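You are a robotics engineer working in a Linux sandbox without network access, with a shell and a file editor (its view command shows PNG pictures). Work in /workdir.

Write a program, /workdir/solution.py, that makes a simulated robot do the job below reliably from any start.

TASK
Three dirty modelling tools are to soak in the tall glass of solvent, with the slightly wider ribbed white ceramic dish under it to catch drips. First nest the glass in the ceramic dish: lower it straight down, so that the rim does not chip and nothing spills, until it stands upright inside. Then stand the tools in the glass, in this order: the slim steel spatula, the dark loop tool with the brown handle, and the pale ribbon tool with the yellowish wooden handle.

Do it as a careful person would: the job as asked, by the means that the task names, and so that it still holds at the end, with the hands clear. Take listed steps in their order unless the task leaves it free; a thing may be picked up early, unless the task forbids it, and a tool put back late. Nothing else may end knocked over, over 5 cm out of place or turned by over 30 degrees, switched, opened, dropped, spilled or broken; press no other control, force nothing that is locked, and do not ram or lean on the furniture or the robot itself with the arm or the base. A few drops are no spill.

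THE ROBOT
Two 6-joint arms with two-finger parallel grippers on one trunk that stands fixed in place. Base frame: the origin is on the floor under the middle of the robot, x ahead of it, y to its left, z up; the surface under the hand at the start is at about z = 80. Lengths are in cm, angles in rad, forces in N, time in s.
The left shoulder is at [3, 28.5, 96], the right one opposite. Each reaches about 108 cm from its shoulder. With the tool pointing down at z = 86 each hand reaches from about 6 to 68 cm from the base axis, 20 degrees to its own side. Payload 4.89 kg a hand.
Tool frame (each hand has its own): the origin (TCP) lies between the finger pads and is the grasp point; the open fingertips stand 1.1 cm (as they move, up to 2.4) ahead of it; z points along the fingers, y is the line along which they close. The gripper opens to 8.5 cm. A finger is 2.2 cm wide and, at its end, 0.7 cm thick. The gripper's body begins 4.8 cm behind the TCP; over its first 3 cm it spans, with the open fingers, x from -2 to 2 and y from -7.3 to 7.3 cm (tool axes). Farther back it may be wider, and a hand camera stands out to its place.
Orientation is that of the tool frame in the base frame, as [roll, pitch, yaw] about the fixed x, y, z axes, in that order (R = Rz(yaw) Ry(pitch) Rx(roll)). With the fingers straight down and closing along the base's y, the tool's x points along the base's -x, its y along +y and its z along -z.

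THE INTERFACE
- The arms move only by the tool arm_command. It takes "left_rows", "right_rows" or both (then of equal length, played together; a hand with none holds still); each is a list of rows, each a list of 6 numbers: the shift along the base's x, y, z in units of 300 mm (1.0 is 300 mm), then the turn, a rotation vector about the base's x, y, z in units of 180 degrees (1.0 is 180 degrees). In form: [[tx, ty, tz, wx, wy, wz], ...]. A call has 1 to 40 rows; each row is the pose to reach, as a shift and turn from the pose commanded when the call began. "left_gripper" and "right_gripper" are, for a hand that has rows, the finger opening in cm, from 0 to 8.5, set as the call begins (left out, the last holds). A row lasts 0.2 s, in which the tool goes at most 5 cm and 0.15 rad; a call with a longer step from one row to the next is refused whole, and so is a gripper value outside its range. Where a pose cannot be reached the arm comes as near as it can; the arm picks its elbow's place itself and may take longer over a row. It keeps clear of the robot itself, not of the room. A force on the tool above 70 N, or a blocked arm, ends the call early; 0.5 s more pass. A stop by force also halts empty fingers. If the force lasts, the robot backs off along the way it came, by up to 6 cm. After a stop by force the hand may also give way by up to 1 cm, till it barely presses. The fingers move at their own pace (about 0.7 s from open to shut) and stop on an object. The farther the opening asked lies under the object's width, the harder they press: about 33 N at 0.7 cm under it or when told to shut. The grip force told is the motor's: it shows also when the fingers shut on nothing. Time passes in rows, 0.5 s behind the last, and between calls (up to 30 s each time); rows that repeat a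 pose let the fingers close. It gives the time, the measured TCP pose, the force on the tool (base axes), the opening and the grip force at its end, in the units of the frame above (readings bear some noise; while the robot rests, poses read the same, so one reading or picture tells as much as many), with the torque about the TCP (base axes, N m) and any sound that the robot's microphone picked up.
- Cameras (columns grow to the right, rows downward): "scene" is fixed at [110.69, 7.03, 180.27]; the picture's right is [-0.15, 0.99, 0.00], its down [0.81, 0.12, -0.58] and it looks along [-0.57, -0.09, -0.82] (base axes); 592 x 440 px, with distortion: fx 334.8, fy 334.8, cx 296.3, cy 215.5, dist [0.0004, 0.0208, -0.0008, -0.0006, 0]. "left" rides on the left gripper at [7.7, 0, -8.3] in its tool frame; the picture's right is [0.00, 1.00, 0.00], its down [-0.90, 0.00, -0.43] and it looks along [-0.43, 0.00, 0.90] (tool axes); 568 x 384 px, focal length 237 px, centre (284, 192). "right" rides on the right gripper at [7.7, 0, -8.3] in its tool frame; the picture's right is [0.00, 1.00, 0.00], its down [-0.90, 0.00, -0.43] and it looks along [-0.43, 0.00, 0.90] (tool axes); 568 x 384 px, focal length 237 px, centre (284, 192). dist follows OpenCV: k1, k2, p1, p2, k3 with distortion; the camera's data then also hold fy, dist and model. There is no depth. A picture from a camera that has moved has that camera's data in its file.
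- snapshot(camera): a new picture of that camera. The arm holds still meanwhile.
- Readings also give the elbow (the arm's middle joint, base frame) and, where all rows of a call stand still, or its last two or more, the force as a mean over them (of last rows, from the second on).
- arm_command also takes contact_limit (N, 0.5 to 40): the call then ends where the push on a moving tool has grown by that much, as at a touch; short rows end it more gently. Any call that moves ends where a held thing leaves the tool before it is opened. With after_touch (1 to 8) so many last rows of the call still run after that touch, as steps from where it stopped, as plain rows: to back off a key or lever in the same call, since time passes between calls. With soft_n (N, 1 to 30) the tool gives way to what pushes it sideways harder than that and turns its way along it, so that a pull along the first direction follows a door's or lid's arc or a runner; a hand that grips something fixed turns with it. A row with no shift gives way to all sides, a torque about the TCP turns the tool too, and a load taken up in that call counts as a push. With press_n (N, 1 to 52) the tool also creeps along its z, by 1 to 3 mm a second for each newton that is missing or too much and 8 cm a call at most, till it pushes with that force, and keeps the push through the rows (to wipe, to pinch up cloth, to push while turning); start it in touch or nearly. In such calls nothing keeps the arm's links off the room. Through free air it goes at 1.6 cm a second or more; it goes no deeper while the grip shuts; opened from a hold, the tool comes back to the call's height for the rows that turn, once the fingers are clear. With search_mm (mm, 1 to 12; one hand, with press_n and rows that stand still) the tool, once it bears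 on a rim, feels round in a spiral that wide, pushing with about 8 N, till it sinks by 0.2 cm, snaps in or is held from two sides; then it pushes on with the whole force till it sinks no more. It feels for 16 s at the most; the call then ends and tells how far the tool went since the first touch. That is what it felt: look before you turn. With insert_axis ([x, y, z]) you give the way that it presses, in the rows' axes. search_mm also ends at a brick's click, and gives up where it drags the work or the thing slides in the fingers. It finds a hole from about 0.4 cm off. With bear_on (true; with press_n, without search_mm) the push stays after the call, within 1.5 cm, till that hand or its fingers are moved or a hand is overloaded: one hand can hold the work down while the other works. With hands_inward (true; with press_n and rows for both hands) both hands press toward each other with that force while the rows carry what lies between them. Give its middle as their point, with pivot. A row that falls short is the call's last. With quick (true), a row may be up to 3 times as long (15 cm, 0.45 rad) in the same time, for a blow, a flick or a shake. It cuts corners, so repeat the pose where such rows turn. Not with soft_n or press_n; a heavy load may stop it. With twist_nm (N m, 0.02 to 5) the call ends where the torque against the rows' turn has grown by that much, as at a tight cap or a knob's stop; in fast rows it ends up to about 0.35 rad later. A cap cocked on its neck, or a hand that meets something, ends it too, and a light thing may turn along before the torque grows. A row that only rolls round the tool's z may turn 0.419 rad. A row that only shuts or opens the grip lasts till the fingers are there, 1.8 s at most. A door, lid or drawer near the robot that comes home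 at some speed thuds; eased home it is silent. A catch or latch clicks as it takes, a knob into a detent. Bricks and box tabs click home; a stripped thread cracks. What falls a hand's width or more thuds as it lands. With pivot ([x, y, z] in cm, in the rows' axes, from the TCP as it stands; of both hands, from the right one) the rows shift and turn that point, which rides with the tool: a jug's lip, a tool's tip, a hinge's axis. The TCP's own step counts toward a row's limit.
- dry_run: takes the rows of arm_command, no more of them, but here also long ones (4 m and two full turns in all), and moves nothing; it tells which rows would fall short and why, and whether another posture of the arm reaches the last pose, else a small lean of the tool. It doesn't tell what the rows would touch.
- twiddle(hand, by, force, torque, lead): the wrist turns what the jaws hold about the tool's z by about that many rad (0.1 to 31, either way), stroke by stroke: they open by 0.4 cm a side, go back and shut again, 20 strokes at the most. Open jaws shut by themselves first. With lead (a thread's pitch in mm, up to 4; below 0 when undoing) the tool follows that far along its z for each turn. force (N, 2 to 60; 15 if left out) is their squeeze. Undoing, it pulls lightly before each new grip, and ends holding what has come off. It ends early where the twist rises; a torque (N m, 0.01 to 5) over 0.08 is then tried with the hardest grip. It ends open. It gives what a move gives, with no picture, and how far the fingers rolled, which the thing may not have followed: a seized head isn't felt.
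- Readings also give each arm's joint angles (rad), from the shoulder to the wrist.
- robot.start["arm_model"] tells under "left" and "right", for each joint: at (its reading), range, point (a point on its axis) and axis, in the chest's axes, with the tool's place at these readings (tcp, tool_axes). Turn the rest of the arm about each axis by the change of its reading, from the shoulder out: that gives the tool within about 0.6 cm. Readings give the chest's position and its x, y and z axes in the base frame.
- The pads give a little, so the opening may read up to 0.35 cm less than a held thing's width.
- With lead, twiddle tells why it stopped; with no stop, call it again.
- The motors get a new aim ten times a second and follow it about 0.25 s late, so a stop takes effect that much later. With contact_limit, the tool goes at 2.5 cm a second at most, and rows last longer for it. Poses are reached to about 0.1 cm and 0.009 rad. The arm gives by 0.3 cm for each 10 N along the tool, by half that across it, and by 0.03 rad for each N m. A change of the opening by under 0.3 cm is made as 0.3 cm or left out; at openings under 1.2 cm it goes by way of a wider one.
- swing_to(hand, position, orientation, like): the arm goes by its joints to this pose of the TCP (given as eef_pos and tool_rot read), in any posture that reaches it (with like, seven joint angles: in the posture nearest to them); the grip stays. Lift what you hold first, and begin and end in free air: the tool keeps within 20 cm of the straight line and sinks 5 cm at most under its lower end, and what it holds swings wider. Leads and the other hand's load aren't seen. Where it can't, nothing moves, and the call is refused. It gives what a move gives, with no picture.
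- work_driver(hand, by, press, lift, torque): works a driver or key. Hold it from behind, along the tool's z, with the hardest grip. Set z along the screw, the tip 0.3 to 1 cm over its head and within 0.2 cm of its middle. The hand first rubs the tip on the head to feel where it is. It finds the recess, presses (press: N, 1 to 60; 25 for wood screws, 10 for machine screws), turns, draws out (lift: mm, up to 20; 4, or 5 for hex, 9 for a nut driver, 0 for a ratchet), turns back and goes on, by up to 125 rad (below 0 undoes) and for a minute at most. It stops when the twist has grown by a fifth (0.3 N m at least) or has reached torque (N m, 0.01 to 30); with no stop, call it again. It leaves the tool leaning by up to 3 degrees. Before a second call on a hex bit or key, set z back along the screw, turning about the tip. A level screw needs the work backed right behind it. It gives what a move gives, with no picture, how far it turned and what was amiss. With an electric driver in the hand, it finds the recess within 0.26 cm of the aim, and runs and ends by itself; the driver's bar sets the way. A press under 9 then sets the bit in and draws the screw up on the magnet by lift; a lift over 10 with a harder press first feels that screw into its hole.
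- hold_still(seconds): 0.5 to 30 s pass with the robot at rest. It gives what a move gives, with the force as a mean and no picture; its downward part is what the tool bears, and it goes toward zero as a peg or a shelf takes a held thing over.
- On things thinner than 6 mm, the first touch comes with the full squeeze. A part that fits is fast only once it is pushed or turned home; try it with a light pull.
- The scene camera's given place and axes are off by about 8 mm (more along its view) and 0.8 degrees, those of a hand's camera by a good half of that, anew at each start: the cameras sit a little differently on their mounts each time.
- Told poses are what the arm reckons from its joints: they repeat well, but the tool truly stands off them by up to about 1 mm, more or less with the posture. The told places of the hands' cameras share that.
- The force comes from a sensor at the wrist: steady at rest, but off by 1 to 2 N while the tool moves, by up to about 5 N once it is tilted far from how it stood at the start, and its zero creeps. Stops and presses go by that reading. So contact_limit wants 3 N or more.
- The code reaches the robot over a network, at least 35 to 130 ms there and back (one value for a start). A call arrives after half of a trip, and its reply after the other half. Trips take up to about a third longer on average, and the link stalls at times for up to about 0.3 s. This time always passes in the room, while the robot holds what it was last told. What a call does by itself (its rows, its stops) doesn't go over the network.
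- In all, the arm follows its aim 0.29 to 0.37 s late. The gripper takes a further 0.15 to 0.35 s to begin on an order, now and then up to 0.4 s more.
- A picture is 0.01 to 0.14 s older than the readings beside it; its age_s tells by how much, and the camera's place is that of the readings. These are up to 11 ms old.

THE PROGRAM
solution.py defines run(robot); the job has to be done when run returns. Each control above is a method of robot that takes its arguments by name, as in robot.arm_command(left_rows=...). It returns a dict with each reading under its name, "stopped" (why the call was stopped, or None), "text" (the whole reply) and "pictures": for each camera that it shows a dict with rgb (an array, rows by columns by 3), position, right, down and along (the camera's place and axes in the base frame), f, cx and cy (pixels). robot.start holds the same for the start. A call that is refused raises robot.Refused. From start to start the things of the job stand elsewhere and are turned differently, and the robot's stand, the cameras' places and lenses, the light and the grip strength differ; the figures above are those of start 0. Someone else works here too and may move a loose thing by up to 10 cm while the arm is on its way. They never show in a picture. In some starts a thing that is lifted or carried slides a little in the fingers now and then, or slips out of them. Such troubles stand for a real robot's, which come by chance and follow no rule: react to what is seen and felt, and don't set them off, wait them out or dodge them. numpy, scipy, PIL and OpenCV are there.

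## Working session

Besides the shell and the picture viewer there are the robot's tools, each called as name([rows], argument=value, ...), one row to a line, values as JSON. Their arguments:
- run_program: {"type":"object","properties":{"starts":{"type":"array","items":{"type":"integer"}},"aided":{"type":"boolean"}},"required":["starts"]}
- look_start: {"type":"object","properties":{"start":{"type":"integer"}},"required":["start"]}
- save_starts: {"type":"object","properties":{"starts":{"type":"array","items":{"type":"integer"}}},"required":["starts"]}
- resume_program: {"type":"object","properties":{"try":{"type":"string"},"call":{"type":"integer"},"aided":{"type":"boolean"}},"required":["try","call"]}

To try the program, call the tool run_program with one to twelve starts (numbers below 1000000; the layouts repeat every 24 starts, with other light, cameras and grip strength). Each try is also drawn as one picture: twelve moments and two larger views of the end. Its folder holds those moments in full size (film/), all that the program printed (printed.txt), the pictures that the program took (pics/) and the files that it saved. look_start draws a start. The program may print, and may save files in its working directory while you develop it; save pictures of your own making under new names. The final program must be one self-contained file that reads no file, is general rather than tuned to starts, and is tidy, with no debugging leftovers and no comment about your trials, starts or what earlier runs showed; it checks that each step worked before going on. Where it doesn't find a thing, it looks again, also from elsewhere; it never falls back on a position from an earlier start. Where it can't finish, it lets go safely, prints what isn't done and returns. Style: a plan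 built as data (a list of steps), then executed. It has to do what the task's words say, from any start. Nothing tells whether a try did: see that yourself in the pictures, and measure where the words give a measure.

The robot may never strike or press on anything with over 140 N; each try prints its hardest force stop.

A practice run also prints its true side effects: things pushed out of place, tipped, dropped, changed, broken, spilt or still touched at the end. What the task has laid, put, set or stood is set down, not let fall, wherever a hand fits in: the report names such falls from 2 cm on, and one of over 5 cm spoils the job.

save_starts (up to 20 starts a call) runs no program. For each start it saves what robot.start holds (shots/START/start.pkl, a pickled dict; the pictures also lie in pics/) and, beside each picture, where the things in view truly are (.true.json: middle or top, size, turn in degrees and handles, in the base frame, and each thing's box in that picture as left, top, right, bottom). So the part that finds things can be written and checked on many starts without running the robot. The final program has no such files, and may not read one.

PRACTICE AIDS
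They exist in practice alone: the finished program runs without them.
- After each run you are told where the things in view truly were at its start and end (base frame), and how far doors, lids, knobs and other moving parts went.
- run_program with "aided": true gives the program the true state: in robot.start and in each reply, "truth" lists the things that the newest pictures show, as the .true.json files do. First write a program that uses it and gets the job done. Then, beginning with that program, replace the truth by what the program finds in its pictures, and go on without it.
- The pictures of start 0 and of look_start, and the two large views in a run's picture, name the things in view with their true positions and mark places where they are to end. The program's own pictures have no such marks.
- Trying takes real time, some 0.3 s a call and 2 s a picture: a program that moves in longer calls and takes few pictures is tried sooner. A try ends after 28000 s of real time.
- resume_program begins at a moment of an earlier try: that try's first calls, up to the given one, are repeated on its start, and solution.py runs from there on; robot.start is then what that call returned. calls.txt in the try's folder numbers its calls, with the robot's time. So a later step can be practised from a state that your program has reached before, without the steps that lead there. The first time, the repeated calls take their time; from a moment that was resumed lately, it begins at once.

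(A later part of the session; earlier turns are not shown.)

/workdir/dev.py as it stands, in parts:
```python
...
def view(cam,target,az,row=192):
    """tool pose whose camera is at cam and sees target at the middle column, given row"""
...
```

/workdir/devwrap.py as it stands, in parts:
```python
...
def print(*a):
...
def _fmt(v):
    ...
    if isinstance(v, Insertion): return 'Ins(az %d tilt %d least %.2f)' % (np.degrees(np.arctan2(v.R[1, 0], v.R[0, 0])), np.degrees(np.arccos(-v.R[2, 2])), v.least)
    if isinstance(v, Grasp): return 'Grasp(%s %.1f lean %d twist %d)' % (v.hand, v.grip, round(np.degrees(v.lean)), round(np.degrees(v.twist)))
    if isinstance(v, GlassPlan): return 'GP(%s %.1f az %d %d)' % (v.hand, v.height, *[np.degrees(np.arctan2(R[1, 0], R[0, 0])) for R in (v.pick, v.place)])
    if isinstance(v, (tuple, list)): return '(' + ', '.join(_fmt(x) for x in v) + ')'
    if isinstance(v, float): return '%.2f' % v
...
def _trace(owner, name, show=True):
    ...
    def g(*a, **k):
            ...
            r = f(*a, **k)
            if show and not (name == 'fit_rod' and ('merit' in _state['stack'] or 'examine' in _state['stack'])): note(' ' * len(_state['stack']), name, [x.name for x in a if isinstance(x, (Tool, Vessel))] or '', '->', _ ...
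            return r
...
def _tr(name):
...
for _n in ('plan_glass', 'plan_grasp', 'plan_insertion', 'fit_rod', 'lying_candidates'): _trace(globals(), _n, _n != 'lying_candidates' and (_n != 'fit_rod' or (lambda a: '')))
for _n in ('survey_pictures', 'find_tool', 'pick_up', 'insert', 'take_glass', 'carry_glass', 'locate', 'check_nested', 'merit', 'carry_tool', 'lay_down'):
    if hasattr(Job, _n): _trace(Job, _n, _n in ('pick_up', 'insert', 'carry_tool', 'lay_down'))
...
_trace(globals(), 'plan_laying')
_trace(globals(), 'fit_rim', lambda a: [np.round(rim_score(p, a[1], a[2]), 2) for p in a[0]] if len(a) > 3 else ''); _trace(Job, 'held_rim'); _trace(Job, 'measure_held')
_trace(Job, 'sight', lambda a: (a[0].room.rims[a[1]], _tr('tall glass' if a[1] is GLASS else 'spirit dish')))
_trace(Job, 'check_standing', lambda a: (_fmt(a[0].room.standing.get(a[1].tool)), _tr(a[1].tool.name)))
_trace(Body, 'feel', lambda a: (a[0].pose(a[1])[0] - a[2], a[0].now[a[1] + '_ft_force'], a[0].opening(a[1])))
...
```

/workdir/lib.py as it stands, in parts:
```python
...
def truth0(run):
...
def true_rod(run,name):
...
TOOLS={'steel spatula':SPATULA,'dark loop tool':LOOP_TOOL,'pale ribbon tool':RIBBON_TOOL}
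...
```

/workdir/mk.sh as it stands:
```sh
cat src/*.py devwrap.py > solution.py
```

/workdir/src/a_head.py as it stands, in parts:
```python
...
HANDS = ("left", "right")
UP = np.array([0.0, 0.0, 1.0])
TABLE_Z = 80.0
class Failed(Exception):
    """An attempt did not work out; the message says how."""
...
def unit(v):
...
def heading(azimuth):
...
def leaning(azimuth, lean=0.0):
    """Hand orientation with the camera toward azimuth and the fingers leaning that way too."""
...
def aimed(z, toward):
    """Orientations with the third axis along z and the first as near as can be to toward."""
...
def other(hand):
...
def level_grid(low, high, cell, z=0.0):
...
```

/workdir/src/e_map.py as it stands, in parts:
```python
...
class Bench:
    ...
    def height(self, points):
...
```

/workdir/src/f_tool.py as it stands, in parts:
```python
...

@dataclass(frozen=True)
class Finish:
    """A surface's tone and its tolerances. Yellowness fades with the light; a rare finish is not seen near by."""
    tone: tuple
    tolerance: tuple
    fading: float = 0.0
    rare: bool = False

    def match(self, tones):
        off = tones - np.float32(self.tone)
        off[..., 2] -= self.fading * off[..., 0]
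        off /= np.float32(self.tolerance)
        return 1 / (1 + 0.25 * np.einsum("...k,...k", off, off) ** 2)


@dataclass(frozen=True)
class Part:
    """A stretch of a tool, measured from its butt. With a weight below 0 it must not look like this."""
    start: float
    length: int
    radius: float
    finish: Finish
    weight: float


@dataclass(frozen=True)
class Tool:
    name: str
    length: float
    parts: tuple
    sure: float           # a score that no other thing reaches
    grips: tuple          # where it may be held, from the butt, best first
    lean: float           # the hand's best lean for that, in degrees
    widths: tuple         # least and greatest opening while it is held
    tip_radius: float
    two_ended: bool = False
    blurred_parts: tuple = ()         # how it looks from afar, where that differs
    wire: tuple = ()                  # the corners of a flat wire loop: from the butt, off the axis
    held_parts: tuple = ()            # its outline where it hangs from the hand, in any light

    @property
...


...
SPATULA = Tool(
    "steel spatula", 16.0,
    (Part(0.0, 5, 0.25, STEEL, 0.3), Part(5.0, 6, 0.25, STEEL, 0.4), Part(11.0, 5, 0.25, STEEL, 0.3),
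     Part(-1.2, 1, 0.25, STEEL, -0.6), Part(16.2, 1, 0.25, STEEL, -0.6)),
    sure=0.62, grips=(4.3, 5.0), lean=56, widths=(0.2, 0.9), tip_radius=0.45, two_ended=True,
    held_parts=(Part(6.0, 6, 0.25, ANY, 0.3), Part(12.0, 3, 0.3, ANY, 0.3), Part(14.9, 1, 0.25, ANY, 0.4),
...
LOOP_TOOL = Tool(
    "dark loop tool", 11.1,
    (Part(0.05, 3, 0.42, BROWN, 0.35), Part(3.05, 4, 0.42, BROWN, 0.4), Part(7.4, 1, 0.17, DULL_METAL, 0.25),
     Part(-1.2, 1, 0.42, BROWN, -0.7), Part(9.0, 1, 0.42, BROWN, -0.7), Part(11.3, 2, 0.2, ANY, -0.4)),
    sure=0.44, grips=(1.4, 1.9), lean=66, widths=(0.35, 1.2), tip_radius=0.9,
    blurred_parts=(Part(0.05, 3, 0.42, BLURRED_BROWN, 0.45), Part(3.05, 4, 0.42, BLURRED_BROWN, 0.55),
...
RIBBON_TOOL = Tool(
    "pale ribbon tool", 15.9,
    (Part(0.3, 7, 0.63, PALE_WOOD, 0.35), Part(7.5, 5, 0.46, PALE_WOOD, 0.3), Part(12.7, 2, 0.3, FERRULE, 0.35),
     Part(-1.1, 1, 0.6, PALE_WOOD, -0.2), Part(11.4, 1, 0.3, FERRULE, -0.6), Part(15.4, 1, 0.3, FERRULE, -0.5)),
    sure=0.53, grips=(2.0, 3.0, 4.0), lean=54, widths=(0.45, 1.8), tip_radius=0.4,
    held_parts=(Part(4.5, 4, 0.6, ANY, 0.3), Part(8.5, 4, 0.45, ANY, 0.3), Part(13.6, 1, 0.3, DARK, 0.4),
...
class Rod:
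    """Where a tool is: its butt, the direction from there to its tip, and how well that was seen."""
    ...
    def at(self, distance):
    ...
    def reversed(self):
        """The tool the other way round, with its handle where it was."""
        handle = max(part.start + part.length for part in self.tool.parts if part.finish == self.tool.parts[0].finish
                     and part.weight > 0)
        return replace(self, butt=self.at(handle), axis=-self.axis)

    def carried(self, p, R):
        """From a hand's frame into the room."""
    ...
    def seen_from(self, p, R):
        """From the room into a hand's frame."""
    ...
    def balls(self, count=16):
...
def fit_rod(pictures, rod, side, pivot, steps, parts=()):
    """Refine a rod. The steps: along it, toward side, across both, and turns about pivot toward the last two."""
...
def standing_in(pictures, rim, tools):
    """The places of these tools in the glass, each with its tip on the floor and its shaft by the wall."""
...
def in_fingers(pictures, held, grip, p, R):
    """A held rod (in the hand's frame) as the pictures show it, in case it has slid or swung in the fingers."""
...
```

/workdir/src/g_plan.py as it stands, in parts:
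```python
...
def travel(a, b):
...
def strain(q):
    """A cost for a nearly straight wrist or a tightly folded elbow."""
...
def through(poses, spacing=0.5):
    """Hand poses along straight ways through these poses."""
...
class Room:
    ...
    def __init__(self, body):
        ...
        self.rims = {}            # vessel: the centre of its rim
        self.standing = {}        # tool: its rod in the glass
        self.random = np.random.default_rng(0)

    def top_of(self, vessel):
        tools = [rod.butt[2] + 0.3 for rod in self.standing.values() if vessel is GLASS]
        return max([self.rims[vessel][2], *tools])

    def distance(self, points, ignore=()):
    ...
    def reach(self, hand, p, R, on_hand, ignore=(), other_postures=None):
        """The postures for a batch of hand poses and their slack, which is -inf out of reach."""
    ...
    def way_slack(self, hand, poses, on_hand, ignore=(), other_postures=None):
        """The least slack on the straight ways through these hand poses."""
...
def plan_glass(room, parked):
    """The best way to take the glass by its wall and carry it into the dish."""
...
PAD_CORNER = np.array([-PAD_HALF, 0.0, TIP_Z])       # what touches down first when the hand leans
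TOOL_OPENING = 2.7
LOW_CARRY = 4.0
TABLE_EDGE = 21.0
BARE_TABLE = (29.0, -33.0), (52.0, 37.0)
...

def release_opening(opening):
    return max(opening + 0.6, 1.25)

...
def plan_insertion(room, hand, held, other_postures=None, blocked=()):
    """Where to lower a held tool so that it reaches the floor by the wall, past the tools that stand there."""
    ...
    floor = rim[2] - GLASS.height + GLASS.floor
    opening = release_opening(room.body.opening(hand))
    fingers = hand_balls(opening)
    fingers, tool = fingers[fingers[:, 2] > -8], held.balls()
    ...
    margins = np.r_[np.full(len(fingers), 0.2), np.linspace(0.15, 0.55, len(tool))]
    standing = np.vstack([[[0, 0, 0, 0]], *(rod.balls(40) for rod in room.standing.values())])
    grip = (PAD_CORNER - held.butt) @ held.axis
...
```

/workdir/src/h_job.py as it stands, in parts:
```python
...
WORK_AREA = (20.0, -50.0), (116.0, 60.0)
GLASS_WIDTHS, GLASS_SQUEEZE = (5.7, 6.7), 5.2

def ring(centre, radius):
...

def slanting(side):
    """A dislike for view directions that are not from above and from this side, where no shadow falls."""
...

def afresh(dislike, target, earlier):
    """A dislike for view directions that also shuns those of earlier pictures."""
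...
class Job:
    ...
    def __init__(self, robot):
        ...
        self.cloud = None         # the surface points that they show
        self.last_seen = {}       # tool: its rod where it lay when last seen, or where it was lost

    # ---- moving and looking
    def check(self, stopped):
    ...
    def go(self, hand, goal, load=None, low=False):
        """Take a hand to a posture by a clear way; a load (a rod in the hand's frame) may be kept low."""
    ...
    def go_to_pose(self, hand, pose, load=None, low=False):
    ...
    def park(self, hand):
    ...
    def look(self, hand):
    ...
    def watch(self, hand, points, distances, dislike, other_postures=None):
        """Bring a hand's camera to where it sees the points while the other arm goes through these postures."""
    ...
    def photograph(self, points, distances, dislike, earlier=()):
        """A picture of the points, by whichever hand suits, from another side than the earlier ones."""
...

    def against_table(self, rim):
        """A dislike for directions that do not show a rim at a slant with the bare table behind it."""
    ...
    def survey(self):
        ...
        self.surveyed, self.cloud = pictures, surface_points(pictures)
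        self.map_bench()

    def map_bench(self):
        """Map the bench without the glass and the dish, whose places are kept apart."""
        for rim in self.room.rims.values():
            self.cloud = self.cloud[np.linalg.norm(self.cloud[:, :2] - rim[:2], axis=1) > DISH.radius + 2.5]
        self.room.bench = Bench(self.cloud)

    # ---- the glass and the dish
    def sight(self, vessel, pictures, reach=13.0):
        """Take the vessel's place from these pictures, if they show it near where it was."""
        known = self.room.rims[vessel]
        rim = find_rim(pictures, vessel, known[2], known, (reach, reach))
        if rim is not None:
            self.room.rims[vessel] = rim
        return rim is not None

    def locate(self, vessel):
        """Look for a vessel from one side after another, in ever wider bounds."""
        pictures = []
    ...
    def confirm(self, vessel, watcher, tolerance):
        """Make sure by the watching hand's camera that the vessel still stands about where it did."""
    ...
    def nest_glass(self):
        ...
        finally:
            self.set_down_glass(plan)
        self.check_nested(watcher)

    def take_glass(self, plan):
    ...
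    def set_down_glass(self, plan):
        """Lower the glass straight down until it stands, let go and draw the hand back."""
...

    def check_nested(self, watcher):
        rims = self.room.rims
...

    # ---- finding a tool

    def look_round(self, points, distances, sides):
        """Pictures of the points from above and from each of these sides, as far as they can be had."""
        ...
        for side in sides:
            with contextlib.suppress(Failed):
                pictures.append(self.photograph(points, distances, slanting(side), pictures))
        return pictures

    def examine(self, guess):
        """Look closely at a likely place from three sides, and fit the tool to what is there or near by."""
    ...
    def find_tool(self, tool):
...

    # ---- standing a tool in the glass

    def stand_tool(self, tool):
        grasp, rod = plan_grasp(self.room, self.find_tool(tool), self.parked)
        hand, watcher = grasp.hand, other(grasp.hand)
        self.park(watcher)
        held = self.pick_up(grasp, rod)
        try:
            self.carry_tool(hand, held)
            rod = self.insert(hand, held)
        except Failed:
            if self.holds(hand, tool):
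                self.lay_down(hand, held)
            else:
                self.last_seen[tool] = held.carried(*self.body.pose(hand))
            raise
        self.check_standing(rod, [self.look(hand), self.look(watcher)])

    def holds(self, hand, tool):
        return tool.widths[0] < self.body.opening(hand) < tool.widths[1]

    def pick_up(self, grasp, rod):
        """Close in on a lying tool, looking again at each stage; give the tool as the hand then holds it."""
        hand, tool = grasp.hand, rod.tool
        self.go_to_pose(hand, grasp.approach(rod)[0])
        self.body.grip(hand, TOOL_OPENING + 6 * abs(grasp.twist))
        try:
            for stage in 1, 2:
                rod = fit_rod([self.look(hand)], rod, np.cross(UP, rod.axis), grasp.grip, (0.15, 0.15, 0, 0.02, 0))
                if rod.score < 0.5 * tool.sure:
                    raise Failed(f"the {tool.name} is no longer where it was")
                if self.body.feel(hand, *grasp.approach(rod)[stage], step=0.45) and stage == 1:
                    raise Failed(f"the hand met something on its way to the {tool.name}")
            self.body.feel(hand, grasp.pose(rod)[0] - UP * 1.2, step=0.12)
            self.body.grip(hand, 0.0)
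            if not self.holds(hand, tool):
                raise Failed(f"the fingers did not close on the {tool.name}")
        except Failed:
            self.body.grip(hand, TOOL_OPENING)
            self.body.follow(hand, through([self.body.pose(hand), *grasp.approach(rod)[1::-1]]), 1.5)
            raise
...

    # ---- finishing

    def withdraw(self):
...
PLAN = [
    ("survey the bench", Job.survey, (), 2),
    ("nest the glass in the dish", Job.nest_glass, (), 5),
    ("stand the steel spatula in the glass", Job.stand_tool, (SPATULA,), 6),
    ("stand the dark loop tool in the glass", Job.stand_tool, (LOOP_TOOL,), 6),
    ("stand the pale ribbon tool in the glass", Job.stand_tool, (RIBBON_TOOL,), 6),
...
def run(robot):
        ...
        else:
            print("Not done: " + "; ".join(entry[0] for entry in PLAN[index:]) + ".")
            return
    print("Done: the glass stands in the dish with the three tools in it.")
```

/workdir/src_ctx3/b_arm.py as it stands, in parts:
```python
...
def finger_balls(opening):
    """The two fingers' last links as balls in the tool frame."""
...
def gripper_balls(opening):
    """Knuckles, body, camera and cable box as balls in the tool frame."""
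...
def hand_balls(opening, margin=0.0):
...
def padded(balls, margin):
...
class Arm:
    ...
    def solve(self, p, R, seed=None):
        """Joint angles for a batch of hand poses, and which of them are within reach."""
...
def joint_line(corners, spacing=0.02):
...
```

```bash
cd /workdir && python3 - <<'EOF'
p='src/g_plan.py'; s=open(p).read()
a=s.index('@dataclass(frozen=True)\nclass Grasp'); b=s.index('def release_opening')
s=s[:a]+'''@dataclass(frozen=True)
class Grasp:
    """A pinch on a lying tool, with the hand leaning along it so that the tool points ahead."""
    hand: str
    rod: Rod
    grip: float
    lean: float
    twist: float

    @property
    def makeshift(self):
        """Whether it only serves to lay the tool where it can be taken properly."""
        return self.grip not in self.rod.tool.grips or abs(self.twist) > 0.5 or self.lean < 0.5

    @property
    def opening(self):
        return TOOL_OPENING + 3 * abs(np.sin(self.twist))

    @property
    def pose(self):
        R = leaning(np.arctan2(self.rod.axis[1], self.rod.axis[0]) + self.twist, self.lean)
        return self.rod.at(self.grip) - UP * self.rod.tool.parts[0].radius - R @ PAD_CORNER, R

    @property
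    def approach(self):
        """The poses on the way in: standing off, hovering, just over the grip."""
        p, R = self.pose
        back = -R[:, 2] * [1, 1, 0]
        return [(p + back * 7.0 + UP * 6.0, R), (p + back * 0.8 + UP * 2.6, R), (p + UP * 1.0, R)]

    def held(self, p, R):
        """The rod in the frame of the hand that has closed at this pose, drawn midway between the fingers."""
        held = self.rod.seen_from(p, R)
        axis = unit(held.axis * [1, 0, 1])
        return replace(held, butt=held.at(self.grip) * [1, 0, 1] - self.grip * axis, axis=axis)


def grasp_options(rod, hand, makeshift):
    """Grasps of one kind, each with its cost."""
    tool = rod.tool
    if makeshift:
        choices = itertools.product(np.arange(1.2, tool.handle - 0.5, 1.5), (0, 20, 40, 60),
                                    (0, 25, -25, 50, -50, 180, 155, -155, 130, -130))
    else:
        choices = itertools.product(tool.grips, (66, 60, 53, 45, 35), (0, 14, -14, 28, -28))
    for (grip, lean, twist), end in itertools.product(choices, (rod, rod.reversed())[:1 + tool.two_ended]):
        grasp = Grasp(hand, end, grip, np.radians(lean), np.radians(twist))
        yield 14 * abs(np.sin(grasp.twist)) + (
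            12 + abs(grip - tool.handle / 2) / 3 if makeshift else
            1.5 * tool.grips.index(grip) + abs(lean - tool.lean) / 8), grasp


def plan_grasp(room, rod, parked, missed):
    """The best grasp that the room allows, by a hand that can go on to the glass, unlike those that missed."""
    ranked = []
    for hand, makeshift in itertools.product(HANDS, (False, True)):
        costs, grasps = zip(*grasp_options(rod, hand, makeshift))
        if not makeshift:
            try:
                plan_insertion(room, hand, grasps[0].held(*grasps[0].pose), parked[other(hand)])
            except Failed:
                costs = np.add(costs, 12)
        for opening in {grasp.opening for grasp in grasps}:
            alike = [(cost, grasp) for cost, grasp in zip(costs, grasps) if grasp.opening == opening]
            p, R = map(np.array, zip(*(pose for _, grasp in alike for pose in grasp.approach)))
            q, slack = room.reach(hand, p, R, padded(gripper_balls(opening), 0.3), (), parked[other(hand)])
            pads = room.distance(p[:, None] + finger_balls(opening)[:, :3] @ R.transpose(0, 2, 1)).min(axis=1)
            for (cost, grasp), spare, gap, first in zip(alike, slack.reshape(-1, 3).min(axis=1), pads[2::3], q[::3]):
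                (p0, R0), repeats = grasp.pose, 0
                for p1, R1 in missed:
                    repeats += np.linalg.norm(p1 - p0) + 2 * np.linalg.norm(R1 - R0) < 1.2
                cost += 15 * max(0.5 - gap, 0) + 3 * repeats - 1.5 * min(spare, 1.2) + travel(first, parked[hand]) / 100
                ranked += [(cost, grasp)] * bool(spare > 0)
    for _, grasp in sorted(ranked, key=lambda option: option[0]):
        on_hand = padded(gripper_balls(grasp.opening), 0.3)
        if room.way_slack(grasp.hand, grasp.approach, on_hand, (), parked[other(grasp.hand)]) > 0:
            return grasp
    raise Failed(f"found no way to grip the {rod.tool.name} where it lies")


def holding(held, directions, wrist_sides):
    """Hand orientations that point a held tool in these directions, with the wrist toward these sides."""
    return aimed(directions, wrist_sides) @ aimed(held.axis, np.array([1.0, 0, -1.0])).T


def plan_laying(room, hand, held, parked, onward=None):
    """The pose that lays a held tool on the bare table by the glass: on the way to a posture, or for either hand."""
    spots = level_grid(*BARE_TABLE, 3.0, TABLE_Z + held.tool.parts[0].radius).reshape(-1, 1, 3)
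    spots, axes = (part.reshape(-1, 3) for part in np.broadcast_arrays(spots, SPOKES[::2]))
    line = spots[:, None] + np.linspace(-0.5, 0.5, 7)[:, None] * held.tool.length * axes[:, None]
    around = line[:, :, None] + 4.0 * SPOKES[::6]
    free = ((room.bench.height(around) < TABLE_Z + 0.3) & (around[..., 0] > TABLE_EDGE + 4)).all(axis=(1, 2))
    free &= room.distance(line + UP * 4).min(axis=1) > 3.7
    costs = np.where(free, np.linalg.norm((spots - room.rims[GLASS])[:, :2], axis=1) / 8, np.inf)
    near = np.argsort(costs)[:700]
    spots, axes, costs, R = spots[near], axes[near], costs[near], holding(held, axes[near], UP)
    p, on_hand = spots - R @ held.middle, padded(gripper_balls(TOOL_OPENING), 0.3)
    q, slack = room.reach(hand, p + UP * LOW_CARRY, R, hand_balls(TOOL_OPENING, 2.5), (), parked[other(hand)])
    costs += strain(q) + travel(q, room.body.joints(hand)) / 40 + np.where(slack > 0, 0, np.inf)
    if onward is not None:
        costs += travel(q, onward) / 25
    else:
        tool = held.tool
        retakes = [Grasp(hand, Rod(tool, spot - axis * tool.length / 2, axis), tool.grips[0], np.radians(tool.lean), 0)
                   for spot, axis in zip(spots, axes)]
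        poses = tuple(map(np.array, zip(*(grasp.approach[2] for grasp in retakes))))
        costs += sum(6 * (room.reach(h, *poses, on_hand, (), parked[other(h)])[1] < 0.5) for h in HANDS)
    for i in np.argsort(costs)[:min(40, np.isfinite(costs).sum())]:
        if room.way_slack(hand, [(p[i] + UP * 6, R[i]), (p[i], R[i])], on_hand, (), parked[other(hand)]) > 0:
            return p[i], R[i]
    raise Failed(f"found no free place on the table for the {held.tool.name}")


'''+s[b:]
s=s.replace('''        self.standing = {}        # tool: its rod in the glass
''','''        self.standing = {}        # tool: its rod in the glass, from the centre of the rim
''')
s=s.replace('''        tools = [rod.butt[2] + 0.3 for rod in self.standing.values() if vessel is GLASS]
        return max([self.rims[vessel][2], *tools])
''','''        return self.rims[vessel][2] + max([0, *(rod.butt[2] + 0.3 for rod in self.standing.values() if vessel is GLASS)])
''')
s=s.replace('''*(rod.balls(40) for rod in room.standing.values())])''','''*(rod.balls(40) + [*rim, 0] for rod in room.standing.values())])''')
s=s.replace('''    opening = release_opening(room.body.opening(hand))
''','''    opening = held.tool.release
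''')
a=s.index('def release_opening'); b=s.index('@dataclass(frozen=True)\nclass Insertion')
s=s[:a]+s[b:]
open(p,'w').write(s)

p='src/f_tool.py'; s=open(p).read()
s=s.replace('''    length: float
    parts: tuple
''','''    length: float
    handle: float         # its length
    parts: tuple
''')
s=s.replace('''    tip_radius: float
''','''    release: float        # the opening that lets it go
    tip_radius: float
''')
s=s.replace('"steel spatula", 16.0,','"steel spatula", 16.0, 16.0,').replace('"dark loop tool", 11.1,','"dark loop tool", 11.1, 7.05,').replace('"pale ribbon tool", 15.9,','"pale ribbon tool", 15.9, 12.5,')
s=s.replace('widths=(0.2, 0.9), ','widths=(0.2, 0.9), release=1.25, ').replace('widths=(0.35, 1.2), ','widths=(0.35, 1.2), release=1.35, ').replace('widths=(0.45, 1.8), ','widths=(0.45, 1.8), release=1.9, ')
s=s.replace('''        handle = max(part.start + part.length for part in self.tool.parts if part.finish == self.tool.parts[0].finish
                     and part.weight > 0)
        return replace(self, butt=self.at(handle), axis=-self.axis)''','''        return replace(self, butt=self.at(self.tool.handle), axis=-self.axis)''')
open(p,'w').write(s)

p='src/h_job.py'; s=open(p).read()
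a=s.index('def slanting'); b=s.index('def afresh')
s=s[:a]+'''def slanting(side, elevation):
    """A dislike for view directions that are not from this side and height, and for those that cast a shadow."""
    wish = unit(side * [1, 1, 0]) * np.cos(elevation) + UP * np.sin(elevation)
    return lambda directions: (2.5 * np.linalg.norm(directions - wish, axis=1) + 4 * np.abs(directions[:, 2] - wish[2])
                               + 25 * np.maximum(directions[:, 2] - 0.9, 0))


'''+s[b:]
s=s.replace('''        self.last_seen = {}       # tool: its rod where it lay when last seen, or where it was lost
''','''        self.last_seen = {}       # tool: its rod where it lay when last seen, or where it left the hand
        self.missed = []          # hand poses at which a grasp came to nothing
''')
s=s.replace('''        rim = find_rim(pictures, vessel, known[2], known, (reach, reach))
        if rim is not None:
            self.room.rims[vessel] = rim
        return rim is not None
''','''        rim = find_rim(pictures, vessel, known[2], known, (reach, reach))
        if rim is not None:
            self.room.rims[vessel] = rim
            return True
        rim, score = fit_rim(pictures, vessel, known)
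        return score > 0.7 * RIM_SEEN and np.linalg.norm(rim - known) < 0.4
''')
s=s.replace('''        self.map_bench()
        plan = plan_glass(self.room, self.parked)
''','''        self.map_bench()
        if np.linalg.norm((rims[GLASS] - rims[DISH])[:2]) > DISH.radius - GLASS.radius:
            self.move_glass(plan_glass(self.room, self.parked))
        self.check_nested(self.look_into_glass())

    def move_glass(self, plan):
        rims = self.room.rims
''')
s=s.replace('''            self.set_down_glass(plan)
        self.check_nested(watcher)
''','''            self.set_down_glass(plan)
''')
a=s.index('    def check_nested'); b=s.index('    # ---- finding a tool')
s=s[:a]+'''    def look_into_glass(self):
        rim = self.room.rims[GLASS]
        sides = np.roll(SPOKES, self.room.random.integers(len(SPOKES)), axis=0)[::16]
        pictures = self.look_round(np.vstack([ring(rim, 3.5), rim - UP * 12]), (24, 30), sides, 0.75)
        if len(pictures) < 2 or not (self.sight(GLASS, pictures) and self.sight(DISH, pictures)):
            raise Failed("the glass and the dish are not to be seen where they were")
        return pictures

    def check_nested(self, pictures):
        rims = self.room.rims
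        rim, _ = fit_rim(pictures, GLASS, rims[GLASS], True)
        if np.linalg.norm((rim - rims[DISH])[:2]) > 1.4 or abs(rim[2] - TABLE_Z - DISH.floor - GLASS.height) > 0.7:
            raise Failed("the glass does not stand upright in the dish")

'''+s[b:]
a=s.index('    def look_round'); b=s.index('    def examine')
s=s[:a]+s[b:]
s=s.replace('''    def against_table(self''','''    def look_round(self, points, distances, sides, elevation=1.0):
        """Pictures of the points from each of these sides, as far as they can be had."""
        pictures = []
        for side in sides:
            with contextlib.suppress(Failed):
                pictures.append(self.photograph(points, distances, slanting(side, elevation), pictures))
        return pictures

    def against_table(self''')
a=s.index('    # ---- standing a tool in the glass'); b=s.index('    # ---- finishing')
s=s[:a]+'''    # ---- standing a tool in the glass

    def stand_tool(self, tool):
        if self.left_at_glass(tool) and self.stands(tool):
            return
        self.bring(plan_grasp(self.room, self.find_tool(tool), self.parked, self.missed))
        if not self.stands(tool):
            raise Failed(f"the {tool.name} is not to be seen in the glass")

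    def left_at_glass(self, tool):
        return tool in self.last_seen and np.linalg.norm((self.last_seen[tool].middle - self.room.rims[GLASS])[:2]) < 8

    def stands(self, tool):
        """Whether the tool is seen in the nested glass along with the earlier ones; their places are kept."""
        pictures = self.look_into_glass()
        self.check_nested(pictures)
        rim = self.room.rims[GLASS]
        rods = standing_in(pictures, rim, [*self.room.standing, tool])
        if min(rod.score for rod in rods.values()) < STANDING_SEEN:
            return False
        self.room.standing = {tool: replace(rod, butt=rod.butt - rim) for tool, rod in rods.items()}
        return True

    def bring(self, grasp):
        """Take a tool from where it lies into the glass; if that cannot be done, lay it on the table."""
        hand, tool = grasp.hand, grasp.rod.tool
        self.park(other(hand))
        held = self.pick_up(grasp)
        try:
            self.check(self.body.move(hand, self.body.pose(hand)[0] + UP * LOW_CARRY, step=1.0))
            if grasp.makeshift:
                raise Failed(f"the {tool.name} has to be laid out for a better grip")
            self.carry_tool(hand, held)
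            self.insert(hand, held)
        except Failed:
            self.last_seen[tool] = held.carried(*self.body.pose(hand))
            if self.holds(hand, tool):
                self.lay_down(hand, held)
            raise

    def holds(self, hand, tool):
        return tool.widths[0] < self.body.opening(hand) < min(tool.widths[1], tool.release - 0.15)

    def pick_up(self, grasp):
        """Close in on a lying tool, looking again at each stage; give the tool as the hand then holds it."""
        hand, tool, seen = grasp.hand, grasp.rod.tool, grasp.rod.score
        self.go_to_pose(hand, grasp.approach[0])
        self.body.grip(hand, grasp.opening)
        try:
            for stage in 1, 2:
                rod = fit_rod([self.look(hand)], grasp.rod, np.cross(UP, grasp.rod.axis), grasp.grip,
                              (0.15, 0.15, 0, 0.02, 0))
                if rod.score < 0.45 * seen and not grasp.makeshift:
                    raise Failed(f"the {tool.name} is no longer where it was")
                if rod.score > 0.6 * seen:
                    grasp = replace(grasp, rod=rod)
                if self.body.feel(hand, *grasp.approach[stage], step=0.45) and stage == 1:
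                    raise Failed(f"the hand met something on its way to the {tool.name}")
            self.body.feel(hand, grasp.pose[0] - UP * 1.2, step=0.12)
            self.body.grip(hand, 0.0)
            if not self.holds(hand, tool):
                raise Failed(f"the fingers did not close on the {tool.name}")
        except Failed:
            self.missed.append(grasp.pose)
            self.body.grip(hand, grasp.opening)
            self.body.follow(hand, through([self.body.pose(hand), *grasp.approach[1::-1]]), 1.5)
            raise
        return grasp.held(*self.body.pose(hand))

    def carry_tool(self, hand, held):
        """Bring the tool low to the table by the glass, then raise it over the glass in the other hand's view."""
        watcher, room = other(hand), self.room
        plan = plan_insertion(room, hand, held, self.parked[watcher])
        postures = self.body.arms[hand].solve(plan.p + np.outer([0, plan.hover], UP), [plan.R] * 2)[0]
        p, R = plan_laying(room, hand, held, self.parked, postures[1])
        self.go_to_pose(hand, (p + UP * LOW_CARRY, R), held, low=True)
        rim, side = room.rims[GLASS], plan.R[:, 1]
        backdrop = self.against_table(rim + UP * 8)
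        self.watch(watcher, np.vstack([ring(rim, 3), rim + UP * 14]), (24, 29, 36),
                   lambda directions: backdrop(directions) - 3 * np.abs(directions @ side),
                   np.vstack([postures, joint_line([self.body.joints(hand), postures[1]], 0.4)]))
        self.sight(GLASS, [self.look(watcher)])
        plan = plan_insertion(room, hand, held)
        self.go_to_pose(hand, plan.pose(plan.hover), held)

    def insert(self, hand, held):
        """Lower the held tool into the glass until it stands on the floor, and let it go."""
        watcher, room, tool = other(hand), self.room, held.tool
        blocked = []
        for _ in range(4):
            pictures = [self.look(hand), self.look(watcher)]
            if not self.holds(hand, tool):
                raise Failed(f"the {tool.name} has slipped out of the hand")
            held = in_fingers(pictures, held, (PAD_CORNER - held.butt) @ held.axis, *self.body.pose(hand))
            if not self.sight(GLASS, pictures):
                self.confirm(GLASS, watcher, np.inf)
            plan = plan_insertion(room, hand, held, None, blocked)
            self.go_to_pose(hand, plan.pose(plan.hover), held)
            lowest = max(plan.least, -1.2)
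            if not self.body.feel(hand, *plan.pose(max(lowest, 0) + 1.5), step=0.45):
                self.body.feel(hand, *plan.pose(lowest), step=0.12)
            self.last_seen[tool] = held.carried(*self.body.pose(hand))
            self.look(hand), self.look(watcher)  #DEV
            done = not self.holds(hand, tool) or self.body.pose(hand)[0][2] - plan.p[2] < max(lowest + 0.5, 1.7)
            if done:
                self.body.grip(hand, tool.release)
            self.check(self.body.move(hand, *plan.pose(plan.hover), step=1.0))
            if done:
                return
            blocked.append(self.last_seen[tool].tip)
        raise Failed(f"the {tool.name} does not go down into the glass")

    def lay_down(self, hand, held):
        """Put a held tool down on the bare table, or else on whatever is under it, and let it go."""
        with contextlib.suppress(Failed):
            self.park(other(hand))
            p, R = plan_laying(self.room, hand, held, self.parked)
            self.go_to_pose(hand, (p + UP * LOW_CARRY, R), held, low=True)
        if self.holds(hand, held.tool):
            self.body.feel(hand, np.r_[self.body.pose(hand)[0][:2], TABLE_Z], step=0.25)
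        self.last_seen[held.tool] = held.carried(*self.body.pose(hand))
        self.body.grip(hand, TOOL_OPENING)
        self.body.move(hand, self.body.pose(hand)[0] + UP * 6, step=1.5)

'''+s[b:]
s=s.replace('''GLASS_WIDTHS, GLASS''','''STANDING_SEEN = 0.45
GLASS_WIDTHS, GLASS''')
s=s.replace('''            print("Not done: " + "; ".join(entry[0] for entry in PLAN[index:]) + ".")
''','''            with contextlib.suppress(Failed):
                job.withdraw()
            print("Not done: " + "; ".join(entry[0] for entry in PLAN[index:]) + ".")
''')
open(p,'w').write(s)

p='devwrap.py'; s=open(p).read()
s=s.replace("_trace(Job, 'check_standing', lambda a: (_fmt(a[0].room.standing.get(a[1].tool)), _tr(a[1].tool.name)))","_trace(Job, 'stands', lambda a: _tr(a[1].name)); _trace(globals(), 'standing_in')")
s=s.replace("_trace(Job, 'measure_held')","_trace(globals(), 'in_fingers')")
s=s.replace("'check_nested', 'merit'","'check_nested', 'look_into_glass', 'merit'")
s=s.replace("('merit' in _state['stack'] or 'examine' in _state['stack'])","{'merit', 'examine', 'standing_in', 'in_fingers'} & set(_state['stack'])")
s=s.replace("    if isinstance(v, (tuple, list))","    if isinstance(v, dict): return _fmt(list(v.values()))\n    if isinstance(v, (tuple, list))")
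s=s.replace("round(np.degrees(v.twist)))","round(np.degrees(v.twist))) + _fmt(v.rod)")
open(p,'w').write(s)
EOF
cat > t21.py <<'EOF'
from t13 import *
for run in ('runs/015_start0','runs/014_start14'):
  job=mkroom(run); room=job.room; T=truth0(run); d=T['spirit dish']['centre']
  room.rims[GLASS]=np.array([*d[:2],95.7]); room.rims[DISH]=np.array([*d[:2],84.6])
  for h in HANDS: setq(job,h,job.parked[h],8.5)
  rods=[Rod(tool,*true_rod(run,name)) for name,tool in TOOLS.items()]
  rods+=[Rod(SPATULA,np.array([52.5,-11.5,80.3]),heading(np.pi/2)),Rod(LOOP_TOOL,np.array([d[0]+5.2,d[1]-5,80.4]),heading(np.pi/2)),Rod(RIBBON_TOOL,np.array([38,-15.,80.6]),heading(0)),Rod(RIBBON_TOOL,np.array([52,-15.,80.6]),heading(np.pi))]
  for rod in rods:
    t=time.time()
    try:
        g=plan_grasp(room,rod,job.parked,[]); print(rod.tool.name[:5],g.hand,g.rod.butt,g.grip,np.degrees([g.lean,g.twist]),g.makeshift,'%.1fs'%(time.time()-t),end=' ')
        held=g.held(*g.pose); p,R=plan_laying(room,g.hand,held,job.parked); r=held.carried(p,R); print('lay',r.butt,r.tip,'%.1fs'%(time.time()-t))
    except Failed as e: print(e)
EOF
python3 t21.py
```

```text
steel right [ 58.82 -21.62  85.78] 4.3 [53.  0.] False 1.4s lay [40.66 -8.66 80.25] [29.34  2.66 80.25] 1.9s
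dark  left [90.28 14.94 87.  ] 1.4 [66.  0.] False 0.7s lay [34.77 -4.81 80.42] [29.23  4.81 80.42] 1.1s
pale  left [87.69  6.32 87.49] 2.0 [53.  0.] False 0.9s lay [47.   16.95 80.63] [47.    1.05 80.63] 1.4s
steel right [ 52.5 -11.5  80.3] 1.2 [ 40. -50.] True 1.6s lay [40.66 -8.66 80.25] [29.34  2.66 80.25] 2.0s
dark  right [43.2  1.3 80.4] 1.4 [66.  0.] False 0.5s lay [38.92 -6.92 80.42] [31.08  0.92 80.42] 0.9s
pale  right [ 38.  -15.   80.6] 2.0 [53.  0.] False 0.7s lay [40.62 -8.62 80.63] [29.38  2.62 80.63] 1.2s
pale  right [ 52.  -15.   80.6] 2.0 [35.  0.] False 0.7s lay [40.62 -8.62 80.63] [29.38  2.62 80.63] 1.2s
steel left [60.21 -0.68 85.78] 4.3 [53.  0.] False 1.7s lay [39.   18.93 80.25] [31.    5.07 80.25] 2.2s
dark  left [90.28 19.94 87.  ] 1.4 [66.  0.] False 0.9s lay [37.77 25.19 80.42] [32.23 34.81 80.42] 1.4s
pale  left [87.69 11.32 87.49] 2.0 [53.  0.] False 1.0s lay [37.06 19.32 80.63] [32.94 34.68 80.63] 1.5s
steel right [52.5  4.5 80.3] 13.200000000000001 [  0. -50.] True 1.7s lay [39.   18.93 80.25] [31.    5.07 80.25] 2.1s
dark  left [32.4 17.7 80.4] 1.4 [66. 14.] False 0.6s lay [37.77 25.19 80.42] [32.23 34.81 80.42] 1.0s
pale  left [ 38.  -15.   80.6] 2.0 [35.  0.] False 0.8s lay [38.98 23.12 80.63] [31.03 36.88 80.63] 1.3s
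pale  left [ 52.  -15.   80.6] 2.0 [35.  0.] False 0.8s lay [38.98 23.12 80.63] [31.03 36.88 80.63] 1.3s
```

```bash
cd /workdir && sed -i 's/widths=(0.45, 1.8)/widths=(0.45, 1.7)/' src/f_tool.py && sed -i 's/ < min(tool.widths\[1\], tool.release - 0.15)/ < tool.widths[1]/' src/h_job.py && sh mk.sh && python3 -c "import solution" && python3 -m pyflakes solution.py 2>&1 | head
```

```text
python3.13: No module named pyflakes
```

run_program(starts=[14,19,4,11], aided=true)

```text
start 14: the program ran to its end; ended at 677 s after 224 calls; force stops 0; side effects: none; picture: runs/016_start14/film.png
truly, at the start (base frame, cm): tall glass middle [31.7, -3.1, 87.5], turned 8.0 degrees; spirit dish middle [27.2, 22.7, 82.3], turned -173.0 degrees; steel spatula middle [59.5, -8.8, 85.8], turned -95.0 degrees; dark loop tool middle [92.4, 14.7, 86.8], turned -69.0 degrees; pale ribbon tool middle [93.6, 6.0, 86.4], turned -43.0 degrees; long-nosed pliers middle [64.3, 20.8, 87.1], turned -121.0 degrees; pliers arm middle [67.6, 21.7, 87.1], turned to 0.0 degrees (shut 0.0, open 32.0); bamboo board middle [73.8, 15.2, 86.0], turned -69.0 degrees; clay dog model middle [79.6, 0.7, 97.8], turned -67.0 degrees
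truly, at the end (base frame, cm): tall glass middle [27.0, 23.0, 88.3], turned 6.0 degrees; spirit dish middle [27.2, 22.7, 82.3], turned -173.0 degrees; steel spatula middle [25.2, 22.3, 90.1], turned 25.0 degrees; dark loop tool middle [28.5, 23.3, 87.7], turned 176.0 degrees; pale ribbon tool middle [26.8, 23.4, 89.7], turned -84.0 degrees; clay pellet middle [49.9, 52.7, 81.2]; calipers leg middle [50.0, -52.0, 80.4], turned to 0.0 degrees (shut -10.0, open 70.0); clay pellet middle [50.7, 59.4, 81.1]; clay coil middle [54.2, 50.8, 81.0]; clay pellet middle [49.6, 63.2, 81.0]; calipers middle [54.0, -54.2, 80.4], turned -84.0 degrees; aluminium tray middle [54.5, 55.5, 80.6], turned -86.0 degrees; clay coil middle [54.8, 60.7, 80.9]; clay pellet middle [58.7, 48.2, 81.2]; thick clay roll middle [58.6, 57.0, 81.4]
truly, parts that move: pliers arm turns from 0 (shut) to 32 (open) degrees: 0 at the start, 0 to 0 on the way, 0 at the end; bench cleaner bottle trigger turns from 0 (shut) to 20 (open) degrees: -0 at the start, -0 to -0 on the way, -0 at the end; calipers leg turns from -10 (shut) to 70 (open) degrees: 0 at the start, 0 to 0 on the way, 0 at the end; plywood turntable turns from 0 (shut) to 360 (open) degrees: 0 at the start, 0 to 0 on the way, 0 at the end; middle bench drawer slides from 0 (shut) to 360 (open) mm: 0 at the start, 0 to 0 on the way, 0 at the end
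Done: the glass stands in the dish with the three tools in it.

start 19: the program ran to its end; ended at 1171 s after 325 calls; force stops 2, the hardest at 77 N; side effects: dog model tipped; brush jar tipped; dog model was pushed out of place; spirit dish was pushed out of place; purple shaper was pushed out of place; clay strip was pushed out of place; picture: runs/016_start19/film.png
truly, at the start (base frame, cm): tall glass middle [40.2, -33.3, 87.5], turned -167.0 degrees; spirit dish middle [22.9, -17.1, 82.3], turned -84.0 degrees; steel spatula middle [59.5, -13.8, 85.8], turned -95.0 degrees; dark loop tool middle [92.4, 9.8, 86.8], turned -69.0 degrees; pale ribbon tool middle [93.6, 1.0, 86.4], turned -43.0 degrees
truly, at the end (base frame, cm): tall glass middle [14.8, -21.9, 88.0], turned -168.0 degrees; spirit dish middle [15.3, -25.2, 82.2], turned -87.0 degrees; pale ribbon tool middle [32.2, -0.3, 80.4], turned -37.0 degrees; clay pellet middle [49.9, 47.7, 81.2]; clay pellet middle [50.7, 54.4, 81.1]; clay coil middle [54.2, 45.8, 81.0]; clay coil middle [54.7, 55.7, 80.9]; aluminium tray middle [54.5, 50.5, 80.6], turned -86.0 degrees; calipers leg middle [50.0, -57.0, 80.4], turned to 0.0 degrees (shut -10.0, open 70.0); thick clay roll middle [58.6, 52.0, 81.4]; calipers middle [54.1, -59.2, 80.4], turned -84.0 degrees; clay pellet middle [58.7, 43.3, 81.2]
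truly, parts that move: bench cleaner bottle trigger turns from 0 (shut) to 20 (open) degrees: -0 at the start, -0 to -0 on the way, -0 at the end; calipers leg turns from -10 (shut) to 70 (open) degrees: 0 at the start, 0 to 0 on the way, 0 at the end; pliers arm turns from 0 (shut) to 32 (open) degrees: 0 at the start, 0 to 0 on the way, 0 at the end; middle bench drawer slides from 0 (shut) to 360 (open) mm: 0 at the start, 0 to 0 on the way, 0 at the end; plywood turntable turns from 0 (shut) to 360 (open) degrees: 0 at the start, -0.1 to 4.9 on the way, 4.9 at the end
Trying to stand the dark loop tool in the glass: found no free place on the table for the dark loop tool.
Trying to stand the pale ribbon tool in the glass: stopped in row 6 (left hand): the held thing left the tool; the commanded pose is now the measured one.
Trying to stand the pale ribbon tool in the glass: the pale ribbon tool is no longer where it was.
Trying to stand the pale ribbon tool in the glass: stopped in row 21 (left hand): the force on the tool passed its limit at 77 N (the readings are from after the stop); the commanded pose is now the measured one.
Trying to stand the pale ribbon tool in the glass: stopped in row 19 (left hand): the force on the tool passed its limit at 73 N (the readings are from after the stop); the commanded pose is now the measured one.
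Trying to stand the pale ribbon tool in the glass: the arm fell short of its aim.
Trying to stand the pale ribbon tool in the glass: the arm fell short of its aim.
Not done: stand the pale ribbon tool in the glass; take the hands clear.

start 4: the program ran to its end; ended at 679 s after 250 calls; force stops 0; side effects: none; picture: runs/016_start4/film.png
truly, at the start (base frame, cm): tall glass middle [24.8, -22.3, 87.5], turned -38.0 degrees; spirit dish middle [23.2, 5.1, 82.3], turned -6.0 degrees; steel spatula middle [59.5, 1.2, 85.8], turned -95.0 degrees; dark loop tool middle [92.4, 24.7, 86.8], turned -69.0 degrees; pale ribbon tool middle [93.6, 16.0, 86.4], turned -43.0 degrees; long-nosed pliers middle [64.3, 30.8, 87.1], turned -121.0 degrees; pliers arm middle [67.6, 31.7, 87.1], turned to 0.0 degrees (shut 0.0, open 32.0); clay dog model middle [79.6, 10.7, 97.8], turned -67.0 degrees; bamboo board middle [73.8, 25.2, 86.0], turned -69.0 degrees; purple clay shaper middle [64.0, 1.4, 85.8], turned -107.0 degrees; clay nugget middle [66.2, -5.5, 86.0]; clay twist middle [73.5, 2.2, 87.2]
truly, at the end (base frame, cm): tall glass middle [23.1, 5.2, 88.3], turned -38.0 degrees; spirit dish middle [23.2, 5.1, 82.3], turned -6.0 degrees; steel spatula middle [35.1, 3.1, 80.3], turned -134.0 degrees; dark loop tool middle [92.4, 24.7, 86.8], turned -69.0 degrees; pale ribbon tool middle [93.6, 16.0, 86.4], turned -43.0 degrees; calipers leg middle [50.0, -42.0, 80.4], turned to 0.0 degrees (shut -10.0, open 70.0); clay pellet middle [49.9, 62.7, 81.2]; clay coil middle [54.2, 60.8, 81.0]; calipers middle [54.0, -44.2, 80.4], turned -84.0 degrees; clay pellet middle [58.7, 58.2, 81.2]
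truly, parts that move: pliers arm turns from 0 (shut) to 32 (open) degrees: 0 at the start, 0 to 0 on the way, 0 at the end; bench cleaner bottle trigger turns from 0 (shut) to 20 (open) degrees: -0 at the start, -0 to -0 on the way, -0 at the end; calipers leg turns from -10 (shut) to 70 (open) degrees: 0 at the start, 0 to 0 on the way, 0 at the end; plywood turntable turns from 0 (shut) to 360 (open) degrees: 0 at the start, 0 to 0 on the way, 0 at the end; middle bench drawer slides from 0 (shut) to 360 (open) mm: 0 at the start, 0 to 0 on the way, 0 at the end; right bench drawer slides from 0 (shut) to 360 (open) mm: 0 at the start, 0 to 0 on the way, 0 at the end
Trying to stand the steel spatula in the glass: stopped in row 7 (left hand): the held thing left the tool; the commanded pose is now the measured one.
Trying to stand the steel spatula in the glass: the arm fell short of its aim.
Trying to stand the steel spatula in the glass: the arm fell short of its aim.
Trying to stand the steel spatula in the glass: the arm fell short of its aim.
Trying to stand the steel spatula in the glass: stopped in row 7 (left hand): the held thing left the tool; the commanded pose is now the measured one.
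Trying to stand the steel spatula in the glass: the arm fell short of its aim.
Not done: stand the steel spatula in the glass; stand the dark loop tool in the glass; stand the pale ribbon tool in the glass; take the hands clear.

start 11: the program ran to its end; ended at 355 s after 159 calls; force stops 0; side effects: none; picture: runs/016_start11/film.png
truly, at the start (base frame, cm): tall glass middle [26.8, -8.7, 87.5], turned 108.0 degrees; spirit dish middle [44.3, -10.1, 82.3], turned -74.0 degrees; steel spatula middle [59.5, -3.8, 85.8], turned -95.0 degrees; dark loop tool middle [92.4, 19.7, 86.8], turned -69.0 degrees; pale ribbon tool middle [93.6, 11.0, 86.4], turned -43.0 degrees; long-nosed pliers middle [64.3, 25.8, 87.1], turned -121.0 degrees; pliers arm middle [67.6, 26.7, 87.1], turned to 0.0 degrees (shut 0.0, open 32.0); clay dog model middle [79.6, 5.7, 97.8], turned -67.0 degrees; bamboo board middle [73.8, 20.2, 86.0], turned -69.0 degrees; purple clay shaper middle [64.0, -3.6, 85.8], turned -107.0 degrees; clay nugget middle [66.2, -10.5, 86.0]; clay twist middle [73.5, -2.8, 87.2]
truly, at the end (base frame, cm): tall glass middle [26.5, -8.7, 87.5], turned 105.0 degrees; spirit dish middle [44.3, -10.1, 82.3], turned -74.0 degrees; steel spatula middle [59.5, -3.8, 85.8], turned -95.0 degrees; dark loop tool middle [92.4, 19.7, 86.8], turned -69.0 degrees; pale ribbon tool middle [93.6, 11.0, 86.4], turned -43.0 degrees; clay pellet middle [49.9, 57.7, 81.2]; calipers leg middle [50.0, -47.0, 80.4], turned to 0.0 degrees (shut -10.0, open 70.0); clay coil middle [54.2, 55.8, 81.0]; calipers middle [54.0, -49.2, 80.4], turned -84.0 degrees; clay pellet middle [50.7, 64.4, 81.1]; clay pellet middle [58.7, 53.2, 81.2]; aluminium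 tray middle [54.5, 60.5, 80.6], turned -86.0 degrees; clay pellet middle [49.6, 68.2, 81.0]
truly, parts that move: pliers arm turns from 0 (shut) to 32 (open) degrees: 0 at the start, 0 to 0 on the way, 0 at the end; calipers leg turns from -10 (shut) to 70 (open) degrees: 0 at the start, 0 to 0 on the way, 0 at the end; bench cleaner bottle trigger turns from 0 (shut) to 20 (open) degrees: -0 at the start, -0 to -0 on the way, -0 at the end; plywood turntable turns from 0 (shut) to 360 (open) degrees: 0 at the start, 0 to 0 on the way, 0 at the end
Trying to nest the glass in the dish: the left camera finds no clear view.
Trying to nest the glass in the dish: the left camera finds no clear view.
Trying to nest the glass in the dish: the left camera finds no clear view.
Trying to nest the glass in the dish: the left camera finds no clear view.
Trying to nest the glass in the dish: the left camera finds no clear view.
Not done: nest the glass in the dish; stand the steel spatula in the glass; stand the dark loop tool in the glass; stand the pale ribbon tool in the glass; take the hands clear.
```

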